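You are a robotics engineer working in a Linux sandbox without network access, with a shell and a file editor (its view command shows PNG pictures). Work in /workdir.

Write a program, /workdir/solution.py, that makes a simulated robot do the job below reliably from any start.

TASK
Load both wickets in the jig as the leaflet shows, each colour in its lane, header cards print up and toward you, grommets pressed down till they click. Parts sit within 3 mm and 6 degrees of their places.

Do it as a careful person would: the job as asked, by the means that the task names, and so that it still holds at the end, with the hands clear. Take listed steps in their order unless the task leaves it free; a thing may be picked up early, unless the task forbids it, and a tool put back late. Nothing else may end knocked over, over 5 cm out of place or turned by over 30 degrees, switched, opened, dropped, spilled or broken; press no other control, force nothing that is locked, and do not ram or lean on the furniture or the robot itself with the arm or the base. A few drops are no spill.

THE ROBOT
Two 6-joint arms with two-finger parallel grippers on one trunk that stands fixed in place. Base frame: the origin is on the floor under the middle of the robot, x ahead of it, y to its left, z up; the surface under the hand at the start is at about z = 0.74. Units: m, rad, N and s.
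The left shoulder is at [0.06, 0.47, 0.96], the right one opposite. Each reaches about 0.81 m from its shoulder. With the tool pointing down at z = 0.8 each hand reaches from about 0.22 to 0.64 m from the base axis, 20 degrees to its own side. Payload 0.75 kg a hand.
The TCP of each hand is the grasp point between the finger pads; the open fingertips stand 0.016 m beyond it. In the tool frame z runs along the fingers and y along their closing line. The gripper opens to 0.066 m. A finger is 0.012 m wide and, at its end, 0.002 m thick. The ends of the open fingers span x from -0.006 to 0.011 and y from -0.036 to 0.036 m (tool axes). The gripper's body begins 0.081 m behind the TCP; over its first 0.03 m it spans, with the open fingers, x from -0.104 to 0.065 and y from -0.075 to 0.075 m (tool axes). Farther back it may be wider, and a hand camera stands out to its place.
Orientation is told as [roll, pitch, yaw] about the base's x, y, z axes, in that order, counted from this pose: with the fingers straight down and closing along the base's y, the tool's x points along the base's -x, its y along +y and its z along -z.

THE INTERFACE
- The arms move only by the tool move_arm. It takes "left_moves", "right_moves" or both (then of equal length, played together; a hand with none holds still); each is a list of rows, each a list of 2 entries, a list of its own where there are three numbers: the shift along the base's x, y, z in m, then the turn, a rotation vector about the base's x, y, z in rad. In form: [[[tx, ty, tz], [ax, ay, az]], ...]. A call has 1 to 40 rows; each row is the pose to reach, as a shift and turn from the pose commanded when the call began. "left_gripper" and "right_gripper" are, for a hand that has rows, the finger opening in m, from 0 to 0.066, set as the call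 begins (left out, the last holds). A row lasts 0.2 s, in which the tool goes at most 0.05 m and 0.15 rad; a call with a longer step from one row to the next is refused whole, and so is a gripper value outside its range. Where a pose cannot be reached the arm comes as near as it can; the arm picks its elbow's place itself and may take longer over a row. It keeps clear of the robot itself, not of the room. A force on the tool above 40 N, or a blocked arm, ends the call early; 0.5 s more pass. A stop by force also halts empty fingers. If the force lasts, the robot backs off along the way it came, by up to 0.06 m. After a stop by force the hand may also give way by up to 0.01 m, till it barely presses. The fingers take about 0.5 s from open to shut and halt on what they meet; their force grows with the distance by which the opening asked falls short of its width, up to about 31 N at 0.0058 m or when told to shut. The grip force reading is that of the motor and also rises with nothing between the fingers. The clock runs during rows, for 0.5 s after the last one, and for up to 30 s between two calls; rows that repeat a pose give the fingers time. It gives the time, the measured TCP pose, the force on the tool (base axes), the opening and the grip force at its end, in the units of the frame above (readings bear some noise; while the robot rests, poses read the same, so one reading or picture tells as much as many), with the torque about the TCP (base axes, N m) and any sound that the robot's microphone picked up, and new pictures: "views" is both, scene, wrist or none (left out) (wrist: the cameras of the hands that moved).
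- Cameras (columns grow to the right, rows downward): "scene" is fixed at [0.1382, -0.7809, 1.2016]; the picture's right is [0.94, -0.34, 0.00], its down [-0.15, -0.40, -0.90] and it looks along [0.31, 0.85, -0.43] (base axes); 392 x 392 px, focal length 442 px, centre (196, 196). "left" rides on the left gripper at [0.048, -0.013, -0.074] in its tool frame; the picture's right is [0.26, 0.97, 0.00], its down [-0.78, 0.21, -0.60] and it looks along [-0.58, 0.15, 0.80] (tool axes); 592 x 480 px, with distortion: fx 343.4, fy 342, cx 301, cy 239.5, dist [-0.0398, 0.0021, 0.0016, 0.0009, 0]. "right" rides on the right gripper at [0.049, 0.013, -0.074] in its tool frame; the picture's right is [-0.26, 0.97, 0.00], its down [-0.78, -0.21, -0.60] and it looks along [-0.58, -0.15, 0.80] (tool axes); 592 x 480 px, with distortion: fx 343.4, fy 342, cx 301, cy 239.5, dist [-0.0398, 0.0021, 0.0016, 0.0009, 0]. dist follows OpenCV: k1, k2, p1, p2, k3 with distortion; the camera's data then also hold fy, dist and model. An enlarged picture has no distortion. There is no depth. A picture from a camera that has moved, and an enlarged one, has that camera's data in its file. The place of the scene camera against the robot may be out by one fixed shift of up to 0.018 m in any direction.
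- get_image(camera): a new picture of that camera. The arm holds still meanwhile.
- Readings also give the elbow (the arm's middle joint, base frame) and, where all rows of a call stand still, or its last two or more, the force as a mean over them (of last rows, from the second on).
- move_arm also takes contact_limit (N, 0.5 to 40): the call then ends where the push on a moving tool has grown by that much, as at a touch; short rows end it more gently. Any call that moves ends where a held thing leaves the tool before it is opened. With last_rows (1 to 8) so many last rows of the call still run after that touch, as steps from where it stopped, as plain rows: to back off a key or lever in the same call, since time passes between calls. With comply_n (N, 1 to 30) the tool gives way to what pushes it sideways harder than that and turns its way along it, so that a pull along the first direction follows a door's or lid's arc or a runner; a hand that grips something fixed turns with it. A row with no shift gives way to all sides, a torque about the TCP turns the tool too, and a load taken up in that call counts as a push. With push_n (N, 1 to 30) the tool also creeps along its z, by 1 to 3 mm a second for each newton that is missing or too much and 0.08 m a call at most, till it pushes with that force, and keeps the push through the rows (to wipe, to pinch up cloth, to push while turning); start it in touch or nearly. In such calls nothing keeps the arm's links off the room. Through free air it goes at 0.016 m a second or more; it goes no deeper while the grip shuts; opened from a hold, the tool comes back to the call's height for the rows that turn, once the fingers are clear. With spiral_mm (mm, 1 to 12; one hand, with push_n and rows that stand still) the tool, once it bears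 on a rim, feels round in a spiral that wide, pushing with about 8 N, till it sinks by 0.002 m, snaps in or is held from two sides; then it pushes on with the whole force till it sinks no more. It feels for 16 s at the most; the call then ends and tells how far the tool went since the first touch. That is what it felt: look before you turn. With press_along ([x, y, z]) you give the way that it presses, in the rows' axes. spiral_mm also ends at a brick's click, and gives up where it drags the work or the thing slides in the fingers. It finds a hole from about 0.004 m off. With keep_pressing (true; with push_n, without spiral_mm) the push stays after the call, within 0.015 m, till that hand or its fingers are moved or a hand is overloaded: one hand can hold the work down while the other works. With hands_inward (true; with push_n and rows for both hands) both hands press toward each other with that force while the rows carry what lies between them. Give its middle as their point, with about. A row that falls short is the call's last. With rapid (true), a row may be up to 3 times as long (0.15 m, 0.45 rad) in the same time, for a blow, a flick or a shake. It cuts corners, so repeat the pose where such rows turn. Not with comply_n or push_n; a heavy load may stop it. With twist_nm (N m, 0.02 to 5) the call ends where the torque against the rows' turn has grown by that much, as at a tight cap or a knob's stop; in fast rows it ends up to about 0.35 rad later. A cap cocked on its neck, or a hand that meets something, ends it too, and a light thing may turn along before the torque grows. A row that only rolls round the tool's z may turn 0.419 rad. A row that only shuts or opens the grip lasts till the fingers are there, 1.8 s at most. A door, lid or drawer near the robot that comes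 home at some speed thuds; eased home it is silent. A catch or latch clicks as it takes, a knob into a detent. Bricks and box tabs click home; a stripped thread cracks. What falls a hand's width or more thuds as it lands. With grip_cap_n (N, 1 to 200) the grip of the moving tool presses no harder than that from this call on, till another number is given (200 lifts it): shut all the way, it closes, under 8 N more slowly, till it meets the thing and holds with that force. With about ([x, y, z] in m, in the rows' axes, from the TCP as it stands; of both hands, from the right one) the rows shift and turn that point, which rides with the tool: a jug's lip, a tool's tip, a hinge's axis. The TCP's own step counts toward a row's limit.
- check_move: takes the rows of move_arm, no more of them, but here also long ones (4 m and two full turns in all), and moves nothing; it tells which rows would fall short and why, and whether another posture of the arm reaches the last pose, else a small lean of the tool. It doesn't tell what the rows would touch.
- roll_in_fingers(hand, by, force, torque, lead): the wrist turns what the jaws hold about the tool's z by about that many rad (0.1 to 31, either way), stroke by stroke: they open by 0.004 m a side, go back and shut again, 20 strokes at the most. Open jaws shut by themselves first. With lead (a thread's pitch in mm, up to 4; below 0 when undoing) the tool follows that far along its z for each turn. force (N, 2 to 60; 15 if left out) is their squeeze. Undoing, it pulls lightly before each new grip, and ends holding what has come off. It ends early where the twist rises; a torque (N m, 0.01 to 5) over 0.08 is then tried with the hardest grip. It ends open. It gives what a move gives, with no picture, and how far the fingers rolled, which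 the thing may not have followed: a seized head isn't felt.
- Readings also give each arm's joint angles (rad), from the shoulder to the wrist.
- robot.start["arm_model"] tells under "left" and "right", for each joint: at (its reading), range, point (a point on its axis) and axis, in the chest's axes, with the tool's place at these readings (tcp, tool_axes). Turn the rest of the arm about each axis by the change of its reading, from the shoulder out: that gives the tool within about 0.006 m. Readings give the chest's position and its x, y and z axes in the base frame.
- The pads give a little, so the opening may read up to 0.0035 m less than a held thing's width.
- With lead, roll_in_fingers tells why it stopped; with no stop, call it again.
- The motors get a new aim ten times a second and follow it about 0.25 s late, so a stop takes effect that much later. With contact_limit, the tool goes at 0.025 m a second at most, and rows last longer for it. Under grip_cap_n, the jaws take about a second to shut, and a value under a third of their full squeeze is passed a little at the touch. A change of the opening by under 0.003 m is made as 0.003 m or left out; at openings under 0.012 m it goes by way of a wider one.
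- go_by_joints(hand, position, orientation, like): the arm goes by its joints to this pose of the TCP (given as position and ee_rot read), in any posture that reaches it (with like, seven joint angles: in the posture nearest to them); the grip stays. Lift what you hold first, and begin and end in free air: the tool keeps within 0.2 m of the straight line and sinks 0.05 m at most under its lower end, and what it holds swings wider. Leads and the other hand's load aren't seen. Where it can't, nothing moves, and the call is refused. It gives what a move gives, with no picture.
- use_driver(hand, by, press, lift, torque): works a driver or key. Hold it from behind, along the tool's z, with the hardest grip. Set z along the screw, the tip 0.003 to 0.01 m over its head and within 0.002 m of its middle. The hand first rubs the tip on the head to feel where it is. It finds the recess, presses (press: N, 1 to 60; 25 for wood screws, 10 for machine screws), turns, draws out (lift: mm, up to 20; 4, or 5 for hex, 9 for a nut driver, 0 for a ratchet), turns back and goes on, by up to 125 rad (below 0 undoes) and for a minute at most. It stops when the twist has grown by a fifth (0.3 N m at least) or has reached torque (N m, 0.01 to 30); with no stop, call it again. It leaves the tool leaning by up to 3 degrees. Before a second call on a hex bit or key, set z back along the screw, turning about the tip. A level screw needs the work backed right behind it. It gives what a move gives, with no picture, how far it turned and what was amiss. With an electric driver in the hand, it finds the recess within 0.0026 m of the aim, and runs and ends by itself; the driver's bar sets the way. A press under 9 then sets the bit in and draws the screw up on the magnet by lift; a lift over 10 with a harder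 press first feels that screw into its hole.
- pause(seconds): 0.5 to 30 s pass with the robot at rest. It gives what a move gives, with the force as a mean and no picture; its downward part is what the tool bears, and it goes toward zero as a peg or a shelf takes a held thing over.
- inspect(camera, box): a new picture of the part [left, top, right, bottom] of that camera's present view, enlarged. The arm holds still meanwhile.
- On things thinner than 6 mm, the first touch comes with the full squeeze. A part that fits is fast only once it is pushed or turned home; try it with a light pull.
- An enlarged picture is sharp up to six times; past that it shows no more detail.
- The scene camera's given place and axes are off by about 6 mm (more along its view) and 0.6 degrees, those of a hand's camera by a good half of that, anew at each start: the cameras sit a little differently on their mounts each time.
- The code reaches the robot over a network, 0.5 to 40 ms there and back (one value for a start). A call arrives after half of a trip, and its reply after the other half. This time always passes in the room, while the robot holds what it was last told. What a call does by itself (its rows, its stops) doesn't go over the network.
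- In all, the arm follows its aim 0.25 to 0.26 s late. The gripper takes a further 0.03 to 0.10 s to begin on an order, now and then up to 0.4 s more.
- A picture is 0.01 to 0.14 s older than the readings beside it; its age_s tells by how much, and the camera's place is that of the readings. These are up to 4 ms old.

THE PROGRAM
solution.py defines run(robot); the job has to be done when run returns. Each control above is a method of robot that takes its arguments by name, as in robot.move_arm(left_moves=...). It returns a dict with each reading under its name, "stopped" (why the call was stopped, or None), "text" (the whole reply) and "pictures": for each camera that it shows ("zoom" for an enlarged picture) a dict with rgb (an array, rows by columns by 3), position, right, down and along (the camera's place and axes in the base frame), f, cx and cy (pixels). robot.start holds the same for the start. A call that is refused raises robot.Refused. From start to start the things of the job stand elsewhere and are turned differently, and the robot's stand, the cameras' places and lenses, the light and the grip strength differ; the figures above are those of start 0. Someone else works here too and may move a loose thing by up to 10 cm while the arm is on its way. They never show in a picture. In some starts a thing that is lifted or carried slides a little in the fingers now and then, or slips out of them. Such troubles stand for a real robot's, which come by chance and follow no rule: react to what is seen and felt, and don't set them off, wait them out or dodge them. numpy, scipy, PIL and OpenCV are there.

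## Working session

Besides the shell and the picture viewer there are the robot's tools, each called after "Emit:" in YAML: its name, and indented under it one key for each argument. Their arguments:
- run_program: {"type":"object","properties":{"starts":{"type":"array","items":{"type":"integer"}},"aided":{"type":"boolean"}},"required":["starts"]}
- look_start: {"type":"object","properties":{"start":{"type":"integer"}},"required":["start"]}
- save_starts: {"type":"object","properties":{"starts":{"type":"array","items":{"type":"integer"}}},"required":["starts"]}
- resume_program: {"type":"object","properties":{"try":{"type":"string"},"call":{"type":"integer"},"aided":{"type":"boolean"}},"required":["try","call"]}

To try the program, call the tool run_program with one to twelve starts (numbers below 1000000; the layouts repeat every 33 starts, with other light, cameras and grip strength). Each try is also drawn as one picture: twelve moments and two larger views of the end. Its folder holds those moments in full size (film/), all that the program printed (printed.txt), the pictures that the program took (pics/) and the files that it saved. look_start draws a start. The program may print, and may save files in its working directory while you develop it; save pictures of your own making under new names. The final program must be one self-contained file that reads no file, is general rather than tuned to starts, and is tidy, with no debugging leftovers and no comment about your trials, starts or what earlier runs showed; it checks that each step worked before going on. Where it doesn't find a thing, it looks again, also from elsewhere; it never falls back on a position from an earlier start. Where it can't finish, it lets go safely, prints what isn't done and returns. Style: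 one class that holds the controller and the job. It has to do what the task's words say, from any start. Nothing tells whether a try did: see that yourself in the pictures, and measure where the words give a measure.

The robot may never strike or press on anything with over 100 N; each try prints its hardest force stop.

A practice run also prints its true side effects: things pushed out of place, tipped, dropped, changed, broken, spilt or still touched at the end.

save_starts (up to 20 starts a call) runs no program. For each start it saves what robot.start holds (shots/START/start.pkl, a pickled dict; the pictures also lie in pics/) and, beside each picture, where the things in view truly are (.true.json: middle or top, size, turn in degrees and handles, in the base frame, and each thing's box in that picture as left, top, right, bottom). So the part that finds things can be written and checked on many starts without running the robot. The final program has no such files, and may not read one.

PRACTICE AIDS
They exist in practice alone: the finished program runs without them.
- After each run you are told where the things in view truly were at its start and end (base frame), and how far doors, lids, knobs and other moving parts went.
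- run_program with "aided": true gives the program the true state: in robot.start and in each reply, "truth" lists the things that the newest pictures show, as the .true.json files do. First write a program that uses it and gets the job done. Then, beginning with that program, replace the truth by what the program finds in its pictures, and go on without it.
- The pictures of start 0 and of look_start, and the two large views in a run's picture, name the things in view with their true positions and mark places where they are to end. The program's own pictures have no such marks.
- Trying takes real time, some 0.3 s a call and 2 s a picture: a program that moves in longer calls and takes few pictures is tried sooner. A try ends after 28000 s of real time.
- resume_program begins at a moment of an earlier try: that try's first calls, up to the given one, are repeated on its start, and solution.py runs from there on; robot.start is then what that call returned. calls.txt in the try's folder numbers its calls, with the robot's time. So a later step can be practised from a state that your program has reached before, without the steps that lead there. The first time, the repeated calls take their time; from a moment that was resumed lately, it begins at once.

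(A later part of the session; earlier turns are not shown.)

View /workdir/dev/t.png

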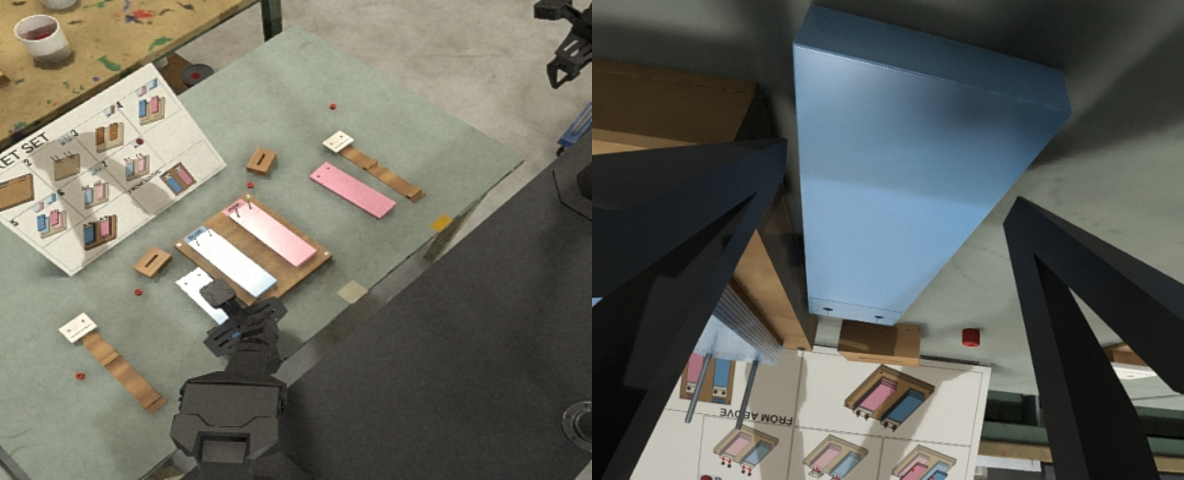

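```bash
cd /workdir && cmp solution.py dev/final_v4.py && echo same && wc -l solution.py && ls dev | head -100 && ls | head -30
```

```text
same
2005 solution.py
a1.py
a10.py
a11.py
a12.py
a13.py
a14.py
a2.py
a3.py
a4.py
a5.py
a6.py
a7.py
a8.py
a9.py
b1.py
b2.py
b3.py
ba.py
build.py
calls.py
ckpt.py
collect.py
core.py
core_before_tidy.py
core_v1.py
core_v2.py
core_v3.py
core_v4a.py
crop.py
dry.py
dry2.py
e1.py
e10.py
e11.py
e12.py
e13.py
e14.py
e15.py
e2.py
e3.py
e4.py
e5.py
e6.py
e7.py
e8.py
e9.py
ed.py
ends.py
exp_head.py
final_v1.py
final_v2.py
final_v3.py
final_v4.py
fit005.pkl
fit_007_start14_left.pkl
fit_007_start14_right.pkl
fit_007_start2_left.pkl
fit_007_start2_right.pkl
fit_007_start6_left.pkl
fit_007_start6_right.pkl
fit_007_start9_left.pkl
fit_007_start9_right.pkl
gmap.py
gstat.py
gstat2.py
gstat3.py
harness.py
jigs.json
judge.py
kin.py
leaf.png
lseq.py
m_left.png
m_right.png
m_scene.png
mont.py
moved.py
replay.py
seq.py
sf.py
state_026_start0_527.txt
state_031_start1_528.txt
state_034_start2_686.txt
state_036_start23_74.txt
state_036_start25_554.txt
state_036_start32_265.txt
state_045_start104_151.txt
state_047_start38_121.txt
state_047_start45_100.txt
state_050_start49_796.txt
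state_050_start49_836.txt
state_050_start60_119.txt
state_050_start60_896.txt
state_050_start60_915.txt
state_050_start64_1015.txt
state_060_start134_216.txt
stats.py
t.png
t1.py
t10.py
__pycache__
dev
pics
runs
shots
solution.py
start0
```

```bash
cd /workdir && sed -n 1,420p solution.py
```

```text
"""Loads two wire wickets in the jig: wickets, backing cards, bag wads, header cards, grommets.

Each arm first calibrates itself against the jig with its hand camera. From then on all poses are
in the jig's frame: the origin lies on the table under the middle between the two slots, x points
away from the robot and z up. Things are found by colour, measured by fitting their edges, and
measured again in the fingers before they are set in.
"""
from contextlib import suppress
from itertools import product
from types import SimpleNamespace as Record

import cv2
import numpy as np
from scipy.optimize import least_squares
from scipy.spatial.transform import Rotation

SIDES = ("left", "right")

# ---- The robot (m, rad) ----
UPPER_ARM, FOREARM, HAND, JOINT_AXES = (0.05955, 0.0, 0.3), 0.3, 0.1998, (2, 1, 1, 2, 1, 2)
# How far a joint's command must lead its reading against its load and its friction, at lift angles 0 and 1.
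SAG = np.array([[0, -13.5, -5.5, 0, -1.5, 0], [0, -27.5, -5.5, 0, -1.5, 0]]) * 1e-3
PLAY = np.array([[1.3, 10, 2, 1.2, 0.3, 1.2], [1.3, 16, 2, 1.2, 0.3, 1.2]]) * 1e-3
STIFFNESS = np.array([43, 265, 227, 10, 37, 10])  # N m per rad
DOWN = np.diag([-1.0, 1.0, -1.0, 1.0])  # the tool pointing down and facing along x
TIP = np.array([0.0036, 0.0, 0.0151])  # midway between the fingertips, in the tool frame
EYE = np.array([0.048, 0.0, -0.074])  # about where a hand's camera is
OPEN, TRUNK_FRONT, MOST_BEND, MOST_LEAN = 0.066, 0.15, 2.35, 0.92
# A finger's cross-sections from the tip up: z, x range, and y range beyond half the opening.
FINGER = np.array([[0.0151, -0.0013, 0.0085, 0.0, 0.0019],
                   [-0.0399, -0.0207, 0.0196, 0.0051, 0.0254],
                   [-0.0520, -0.0270, 0.0290, 0.0065, 0.0280],
                   [-0.0810, -0.0270, 0.0270, 0.0080, 0.0280]])

# ---- The things of the job (m); a flat part's origin lies under the middle between its holes ----
TABLE_Z, JIG_TOP, REST_TOP, SLOT_FLOOR, LANE_Y, LEG_Y = 0.74, 0.026, 0.014, 0.005, 0.052, 0.016
LEG_RADIUS, HOLE_RADIUS, BORE_RADIUS = 0.002, 0.003, 0.0021
CHAMFER, SQUASH = 0.001, 0.0046  # of a grommet: its rims, and the share by which a newton of grip flattens it
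LEAFLET_SLOPE = np.radians(63)
RIBS = ((-0.116, -0.102), (0.004, 0.018), (0.088, 0.124))  # along a card rest
BOXES = {
    "pedestal": ((-0.200, -0.800, 0), (0.190, 0.800, 0.105)),  # the robot's own, which the hands must keep off
    "jig": ((-0.195, -0.100, 0), (0.045, 0.100, JIG_TOP)),
    "leaflet": ((0, -0.210, 0), (0.200, 0.210, 0.265)),
    "holder": ((-0.022, -0.032, 0), (0.022, 0.032, 0.026)),
    "rest": ((-0.130, -0.018, 0), (0.130, 0.018, 0.003)),
    "wicket": ((-0.002, -0.018, 0), (0.002, 0.018, 0.082)),
    "backing": ((-0.170, -0.028, 0), (0.016, 0.028, 0.004)),
    "blue": ((-0.170, -0.028, 0), (0.016, 0.028, 0.014)),
    "pink": ((-0.170, -0.028, 0), (0.016, 0.028, 0.014)),
    "header": ((-0.026, -0.028, 0), (0.016, 0.028, 0.004)),
    "grommet": ((-0.007, -0.007, 0), (0.007, 0.007, 0.012)),
}
BOXES = {kind: np.array(box, float) for kind, box in BOXES.items()}
LEG_TOP = SLOT_FLOOR + BOXES["wicket"][1, 2]
PROP = BOXES["wicket"] + np.outer((-1, 1), (0.004, 0.004, 0))  # legs too thick to pass between a part's spheres
SQUEEZE = {"backing": 12, "header": 12, "grommet": 9}  # N; cards and rubber are held gently
# How far a held part may have moved along and about the tool's axes, or a twisted wicket along and about its own.
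STEADY, SLID = (0.002, 0.0007, 0.002, 0.015, 0.04, 0.015), (0.004, 0.001, 0.005, 0.03, 0.15, 0.1)
COCKED, TWISTED = (0.0015, 0.0007, 0.0015, 0.03, 0.2, 0.03), (0.0005, 0.0005, 0.0002, 0.012, 0.025, 0.12)
# What it costs, against an awkward hold, to put a part down on its way, and to brush against what is loaded.
DETOUR, LAST_RESORT = 2.0, 100.0
COUNTS = {"blue": 2, "pink": 2, "backing": 2, "header": 2, "holder": 2, "grommet": 4, "wicket": 2}
TABLE = np.array([[-0.42, -0.72], [0.32, 0.66]])  # where things are looked for
BEHIND_JIG = np.array([[0.06, -0.25], [0.32, 0.25]])  # where the leaflet's foot is looked for
WADS, CARDS = ("blue", "pink"), ("backing", "header")
FLAT = WADS + CARDS
LABEL = np.array([[0.024, -0.026, JIG_TOP], [0.041, 0.026, JIG_TOP]])  # about a lane's middle
SLOT = np.array([[-0.00275, -0.0184, JIG_TOP], [0.00275, 0.0184, JIG_TOP]])
# Colours against the table's: log red/green, log blue/green, least log brightness.
GREY = (0.06, 0.04)
COLOURS = {"jig": (0.25, -0.30, -0.9), "holder": (0.30, -0.28, -0.9), "rest": (0.28, -0.23, -0.9),
           "backing": (0.33, -0.38, -0.9), "blue": (-0.31, 0.28, -0.7), "pink": (0.35, 0.15, -0.6),
           "header": (*GREY, 0.2), "leaflet": (*GREY, 0.05), "grommet": (0.92, -0.03, -1.9)}

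# ---- Where the cameras look; y and yaw count toward the arm's own side ----
# For the calibration: x and y on the jig, the distance, and the hand's yaw and lean in degrees.
JIG_VIEWS = ((-0.06, 0, 0.30, -30, -10), (-0.04, 0, 0.26, -70, 0), (-0.03, 0.03, 0.24, -20, 20),
             (-0.02, 0.02, 0.22, 25, 0), (-0.06, 0.03, 0.27, 70, -15), (-0.05, 0, 0.26, 140, -35),
             (-0.01, -0.02, 0.22, -50, 25), (0, 0.04, 0.21, 0, -5), (-0.05, 0, 0.32, 10, 10),
             (-0.05, 0, 0.30, -50, -20), (-0.05, 0.05, 0.28, 45, -20))
# For the survey: x and y in the robot's base frame.
TABLE_VIEWS = ((0.33, 0.04), (0.56, 0.04), (0.57, 0.24), (0.33, 0.26), (0.33, 0.47), (0.54, 0.44))


def frame(shift=(0, 0, 0), turn=(0, 0, 0)):
    """Pose matrices from shifts and rotation vectors."""
    shift, turn = np.broadcast_arrays(np.asarray(shift, float), np.asarray(turn, float))
    pose = np.zeros(shift.shape[:-1] + (4, 4))
    rotation = Rotation.from_rotvec(np.array(turn).reshape(-1, 3)).as_matrix()
    pose[..., :3, :3] = rotation.reshape(shift.shape + (3,))
    pose[..., :3, 3] = shift
    pose[..., 3, 3] = 1
    return pose


def spin(axis, angle):
    """Pose matrices that turn about one coordinate axis."""
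    pose = np.tile(np.eye(4), np.shape(angle) + (1, 1))
    i, j = (axis + 1) % 3, (axis + 2) % 3
    pose[..., i, i] = pose[..., j, j] = np.cos(angle)
    pose[..., j, i] = np.sin(angle)
    pose[..., i, j] = -pose[..., j, i]
    return pose


def twist(pose):
    """Shifts and rotation vectors of pose matrices, six numbers each."""
    turn = Rotation.from_matrix(pose[..., :3, :3].reshape(-1, 3, 3)).as_rotvec()
    return np.concatenate([pose[..., :3, 3], turn.reshape(pose.shape[:-2] + (3,))], -1)


def inverse(pose):
    result = np.array(pose)
    result[..., :3, :3] = np.swapaxes(pose[..., :3, :3], -1, -2)
    result[..., :3, 3] = -np.einsum("...ij,...j->...i", result[..., :3, :3], pose[..., :3, 3])
    return result


def apply(pose, points):
    """Carries one point, or a list of points, by one pose or by many."""
    points = np.asarray(points, pose.dtype)
    if points.ndim == 1:
        return pose[..., :3, :3] @ points + pose[..., :3, 3]
    return points @ np.swapaxes(pose[..., :3, :3], -1, -2) + pose[..., None, :3, 3]


def raised(pose, height):
    return frame((0, 0, height)) @ pose


def length(vectors):
    return np.linalg.norm(vectors, axis=-1)


def heading(pose):
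    return np.arctan2(pose[..., 1, 0], pose[..., 0, 0])


def wrap(angle):
    return (angle + np.pi) % (2 * np.pi) - np.pi


def grid(*axes):
    """All combinations of the given values, one per row."""
    return np.stack(np.meshgrid(*axes, indexing="ij"), -1).reshape(-1, len(axes))


def corners(box):
    return grid(*np.transpose(box))


def middle_of(kind, pose):
    return apply(pose, BOXES[kind].mean(0))


def grounded(kind, pose):
    """A part's pose shifted till its middle is over the origin and it touches the ground."""
    points = apply(pose, corners(BOXES[kind]))
    return frame(-np.append(points.mean(0)[:2], points[:, 2].min())) @ pose


def seats(kind):
    """The ways in which a part can rest on a level top, the steadiest first."""
    tilts = {"wicket": (np.pi / 2, 0), "grommet": (0, np.pi / 2)}.get(kind, [0])
    return [grounded(kind, spin(1, tilt)) for tilt in tilts]


def levelled(kind, pose):
    """A flat part's pose once its high side has come down."""
    points = apply(pose, corners(BOXES[kind]))
    return frame(np.append(points.mean(0)[:2], points[:, 2].min()), (0, 0, heading(pose))) @ seats(kind)[0]


def wedged(pose):
    """The poses in which a wicket can stick on one corner between the ends of its slot, from its upright pose."""
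    tilts = np.radians(np.r_[-75:-14:3, 15:76:3])
    corner = np.outer(np.sign(tilts), (0, -SLOT[1, 1], 0))
    sunk = (spin(0, 2 * tilts) @ frame(corner))[:, :3, 3]  # a square corner keeps to the half circle under the rims
    return raised(pose, JIG_TOP - SLOT_FLOOR) @ frame(sunk) @ spin(0, tilts) @ frame(-corner)


def hanging(kind, pose):
    """The poses in which a part can stick on the legs on its way down, tail low, from its pose at home."""
    rises, tilts = grid(np.arange(0, LEG_TOP - pose[2, 3], 0.002), np.radians(np.arange(30))).T
    poses = frame(np.outer(rises, (0, 0, 1))) @ pose @ spin(1, -tilts)
    return poses[rises + BOXES[kind][0, 0] * np.sin(tilts) > -0.002]


def planes(points):
    """The six outward planes of a block whose eight corners are ordered as by corners()."""
    block, result = points.reshape(2, 2, 2, 3), []
    for axis, end in product(range(3), range(2)):
        face = block.take(end, axis).reshape(4, 3)
        normal = np.cross(face[3] - face[0], face[2] - face[1])
        normal *= np.sign(normal @ (face.mean(0) - points.mean(0))) / length(normal)
        result.append(np.append(normal, -(face @ normal).max()))
    return np.array(result)


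def blocks(kind):
    """The corners of the convex blocks that make up a thing."""
    points = corners(BOXES[kind])
    if kind == "leaflet":
        points[:4, 0] = points[:4, 2] / np.tan(LEAFLET_SLOPE)
    if kind == "rest":
        return [points] + [grid(rib, BOXES[kind][:, 1], (0, REST_TOP)) for rib in RIBS]
    if kind == "wicket":
        return [points * (1, LEG_RADIUS / points[-1, 1], 1) + (0, y, 0) for y in (LEG_Y, -LEG_Y)]
    return [points]


def solids_of(things):
    """The planes of all blocks of these things."""
    solids = [planes(apply(thing.pose, block)) for thing in things for block in blocks(thing.kind)]
    return np.array(solids).reshape(-1, 6, 4)


def finger_blocks(opening):
    """The corners of the blocks that make up both fingers, in the tool frame."""
    return np.array([[(cut[1 + i], side * (opening / 2 + cut[3 + j]), cut[0])
                      for i, j, cut in product(range(2), range(2), FINGER[n:n + 2])]
                     for n, side in product(range(len(FINGER) - 1), (1, -1))])


def hidden(eye, points, solids):
    """Which points lie behind any of the solids, as seen from the eye."""
    if not len(solids):
        return np.zeros(len(points), bool)
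    height = solids[..., :3] @ eye + solids[..., 3]
    rate = np.einsum("spk,nk->nsp", solids[..., :3], points - eye)
    crossing = -height / np.where(abs(rate) < 1e-12, 1e-12, rate)
    enter = np.where(rate < 0, crossing, 0).max(-1)
    leave = np.where(rate >= 0, crossing, 0.99).min(-1)
    return (enter < leave).any(-1)


def ground(spots, solids):
    """The height of the table, or of the highest solid, at each spot."""
    heights = np.zeros(spots.shape[:-1])
    for solid in solids:
        up = solid[:, 2] > -1e-9
        slopes = np.where(up, np.maximum(solid[:, 2], 1e-9), solid[:, 2])
        levels = -(spots[..., :2] @ solid[:, :2].T + solid[:, 3]) / slopes
        top, bottom = levels[..., up].min(-1), levels[..., ~up].max(-1)
        heights = np.where(top > bottom, np.maximum(heights, top), heights)
    return heights


def relief_of(solids, area):
    """A map of the heights in and round an area (low and high x, y)."""
    xs, ys = (np.arange(low - 0.1, high + 0.1, 0.002) for low, high in np.transpose(area))
    heights = np.float32(ground(grid(xs, ys), solids)).reshape(len(xs), -1)
    return Record(heights=heights, corner=np.float32([xs[0], ys[0]]), cell=0.002)


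def ring(centre, radius, count=16):
    """A level circle as a list of short segments."""
    angle = np.linspace(0, 2 * np.pi, count + 1)
    radius *= 1 + (np.pi / count) ** 2 / 2  # the segments' middles lie on the circle
    points = np.add(centre, radius * np.stack([np.cos(angle), np.sin(angle), 0 * angle], -1))
    return list(zip(points, points[1:]))


def rod_sides(start, end, radius, eye):
    """The two outlines of a cylinder as seen from the eye."""
    start, end = np.array(start, float), np.array(end, float)
    across = np.cross(end - start, eye - start)
    across *= radius / (length(across) + 1e-12)
    return [(start + across, end + across), (start - across, end - across)]


def box_edges(box, eye):
    """The edges of a box that the eye can see; a box without height gives its four sides."""
    facing = np.array([eye < box[0], eye > box[1]])
    edges = []
    for axis, i, j in product(range(3), range(2), range(2)):
        u, v = (axis + 1) % 3, (axis + 2) % 3
        if box[1, axis] > box[0, axis] and (facing[i, u] or facing[j, v]):
            edge = box.copy()
            edge[:, u], edge[:, v] = box[i, u], box[j, v]
            edges.append(edge)
    return list(np.unique(edges, axis=0)) if edges else []


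def outline(kind, eye):
    """The segments that a thing shows to the eye, in the thing's frame."""
    if kind == "fingers":
        return [block[[a, b]] for block in finger_blocks(OPEN)[:2] for a, b in ((0, 1), (0, 4), (6, 7))]
    if kind == "leaflet":
        return [blocks(kind)[0][[a, b]] for a, b in ((0, 1), (0, 2), (2, 3))]
    top = BOXES[kind][1, 2]
    if kind == "wicket":
        legs = [((0, y, 0.004), (0, y, top - LEG_RADIUS)) for y in (LEG_Y, -LEG_Y)]
        bar = rod_sides((0, -0.013, LEG_RADIUS), (0, 0.013, LEG_RADIUS), LEG_RADIUS, eye)
        edges = 3 * bar  # it counts thrice, since it alone shows a twist
        for foot, head in legs:
            sides = rod_sides(foot, head, LEG_RADIUS, eye)
            across = sides[0][1] - head
            up = np.cross(eye - head, across) / length(eye - head)
            up *= np.sign(up[2])
            arc = [head + np.cos(a) * across + np.sin(a) * up for a in np.linspace(0, np.pi, 7)]
            bend = [(0, foot[1], LEG_RADIUS) + np.cos(a) * across * np.sign(across[1] * foot[1]) - np.sin(a) * up
                    for a in np.linspace(0, np.pi / 2, 5)]
            edges += sides + list(zip(arc, arc[1:])) + list(zip(bend, bend[1:]))
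        return edges
    if kind == "grommet":
        radius = BOXES[kind][1, 0]
        face, rim, far_rim = abs(top * (eye[2] < top / 2) - np.array([top, top - CHAMFER, CHAMFER]))
        edges = rod_sides((0, 0, rim), (0, 0, far_rim), radius, eye) + ring((0, 0, rim), radius, 24)
        edges += [edge for edge in ring((0, 0, far_rim), radius, 24) if (edge[0] + edge[1])[:2] @ eye[:2] > 0]
        if not 0 < eye[2] < top:
            edges += ring((0, 0, face), radius - CHAMFER, 12) + ring((0, 0, face), BORE_RADIUS, 12)
        return edges
    edges = box_edges(BOXES[kind], eye)
    if kind in FLAT:
        edges += ring((0, LEG_Y, top), HOLE_RADIUS) + ring((0, -LEG_Y, top), HOLE_RADIUS)
    if kind == "jig":
        for y in (LANE_Y, -LANE_Y):
            edges += box_edges(LABEL + (0, y, 0), eye)
            far = -np.sign(eye[0]) * SLOT[1, 0]  # a slot's far side shows two edges, so it is left out
            edges += [edge for edge in box_edges(SLOT + (0, y, 0), eye) if not (edge[:, 0] == far).all()]
    return edges


def project(view, points):
    """Pixels of points that are given in the camera's frame."""
    return points[..., :2] / np.maximum(points[..., 2:], 1e-3) * view.focal + view.centre


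def silhouette(view, camera, solids):
    """Which pixels of a view show any of the solids; camera is the camera's pose in their frame."""
    rows, columns = view.image.shape[:2]
    pixels = grid(np.arange(1.5, rows, 4), np.arange(1.5, columns, 4))[:, ::-1]
    rays = np.column_stack([(pixels - view.centre) / view.focal, np.ones(len(pixels))])
    covered = hidden(camera[:3, 3], apply(camera, rays), solids)
    return cv2.resize(covered.reshape(rows // 4, -1).astype(np.float32), (columns, rows)) > 0.5


def sample(image, pixels):
    """Interpolated values of an image; zero outside it."""
    flat = np.ascontiguousarray(pixels, np.float32).reshape(-1, pixels.shape[-2], 2)
    return cv2.remap(image, flat, None, cv2.INTER_LINEAR).reshape(pixels.shape[:-1] + image.shape[2:])


def values_at(view, image, points):
    """The values of an image that is laid out like a view, where the view shows these points."""
    return sample(image, project(view, apply(inverse(view.camera), points))[None])[0]


class Trouble(Exception):
    """A step didn't work."""


class WicketLoader:
    """The controller and the job."""

    def __init__(self, robot):
        self.robot = robot
        # A fit or a plan that has nothing to go on ends in one of the last three.
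        self.failures = (Trouble, robot.Refused, ValueError, IndexError, cv2.error)
        self.random = np.random.default_rng(0)
        self.arms = [self.describe_arm(side, robot.start) for side in SIDES]
        self.things, self.lanes, self.places = [], [], []
        self.active, self.last_seen, self.snaps = self.arms[0], np.zeros(3), 0
        self.patience = 70  # how many more patches of the table may be searched
        self.read(robot.start)

    # ---------------------------------------------------------------- kinematics

    @staticmethod
    def describe_arm(side, start):
        """What is known of an arm before its calibration."""
        model, picture = start["arm_model"][side], start["pictures"][side]
        joints = [0, 1, 3, 4, 5, 6]
        mirror = -1 if side == "left" else 1
        tool = frame(start[side + "_position"], Rotation.from_euler("xyz", start[side + "_ee_rot"]).as_rotvec())
        axes = Rotation.from_matrix(np.transpose([picture[key] for key in ("right", "down", "along")]))
        mount = inverse(tool @ DOWN) @ frame(picture["position"], axes.as_rotvec())
        centre = np.array([picture["cx"], picture["cy"]]) - 0.5
        lens = np.array([[picture["f"], 0, centre[0]], [0, picture["fy"], centre[1]], [0, 0, 1]])
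        ideal = np.array([[picture["f"], 0, centre[0]], [0, picture["f"], centre[1]], [0, 0, 1]])
        rectify = cv2.initUndistortRectifyMap(lens, np.array(picture["dist"], float), None, ideal,
                                              picture["rgb"].shape[1::-1], cv2.CV_32FC1)
        return Record(side=side, outward=-mirror, joints=joints, signs=np.array([mirror, 1, 1, mirror, 1, mirror]),
                      limits=np.array(model["range"])[joints],
                      shoulder=np.add(model["point"][1], start["chest position"]),
                      base=frame((0, 0, -TABLE_Z)), offsets=np.zeros(6), mount=mount, given_mount=mount,
                      focal=picture["f"], centre=centre, rectify=rectify, table_colour=None,
                      command=None, ways=np.zeros(6), stopped=False, held=None, grip=None, width=0.0,
                      sightings=[], shunned=[])

    @staticmethod
    def links(arm, q):
        """The frames of the six joints and of the tool in the base frame."""
        steps = [arm.shoulder, (0, 0, 0), UPPER_ARM, (0, 0, FOREARM), (0, 0, 0), (0, 0, 0)]
        pose, result = np.eye(4), []
        for joint, (step, axis) in enumerate(zip(steps, JOINT_AXES)):
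            turn = spin(axis, q[..., joint])
            turn[..., :3, 3] = step
            pose = pose @ turn
            result.append(pose)
        return result + [pose @ frame((0, 0, HAND))]

    def jacobian(self, arm, q, point=(0, 0, 0)):
        """How a point of the tool shifts and the tool turns with each joint, in the base frame."""
        *links, tool = self.links(arm, q)
        axes = np.array([link[:3, axis] for link, axis in zip(links, JOINT_AXES)])
        levers = apply(tool, point) - np.array([link[:3, 3] for link in links])
        return np.vstack([np.cross(axes, levers).T, axes.T])

    def tool(self, arm, q=None):
        """The tool's true pose at these joint readings, or at the present ones."""
        return arm.base @ self.links(arm, (arm.q if q is None else q) + arm.offsets)[-1]

    @staticmethod
    def joints_for(arm, poses):
        """Joint readings that give these true tool poses, and the room (rad) left to the arm's limits."""
        poses = inverse(arm.base) @ poses
        x, y, z = np.moveaxis(poses[..., :3, 3] - HAND * poses[..., :3, 2] - arm.shoulder, -1, 0)
```

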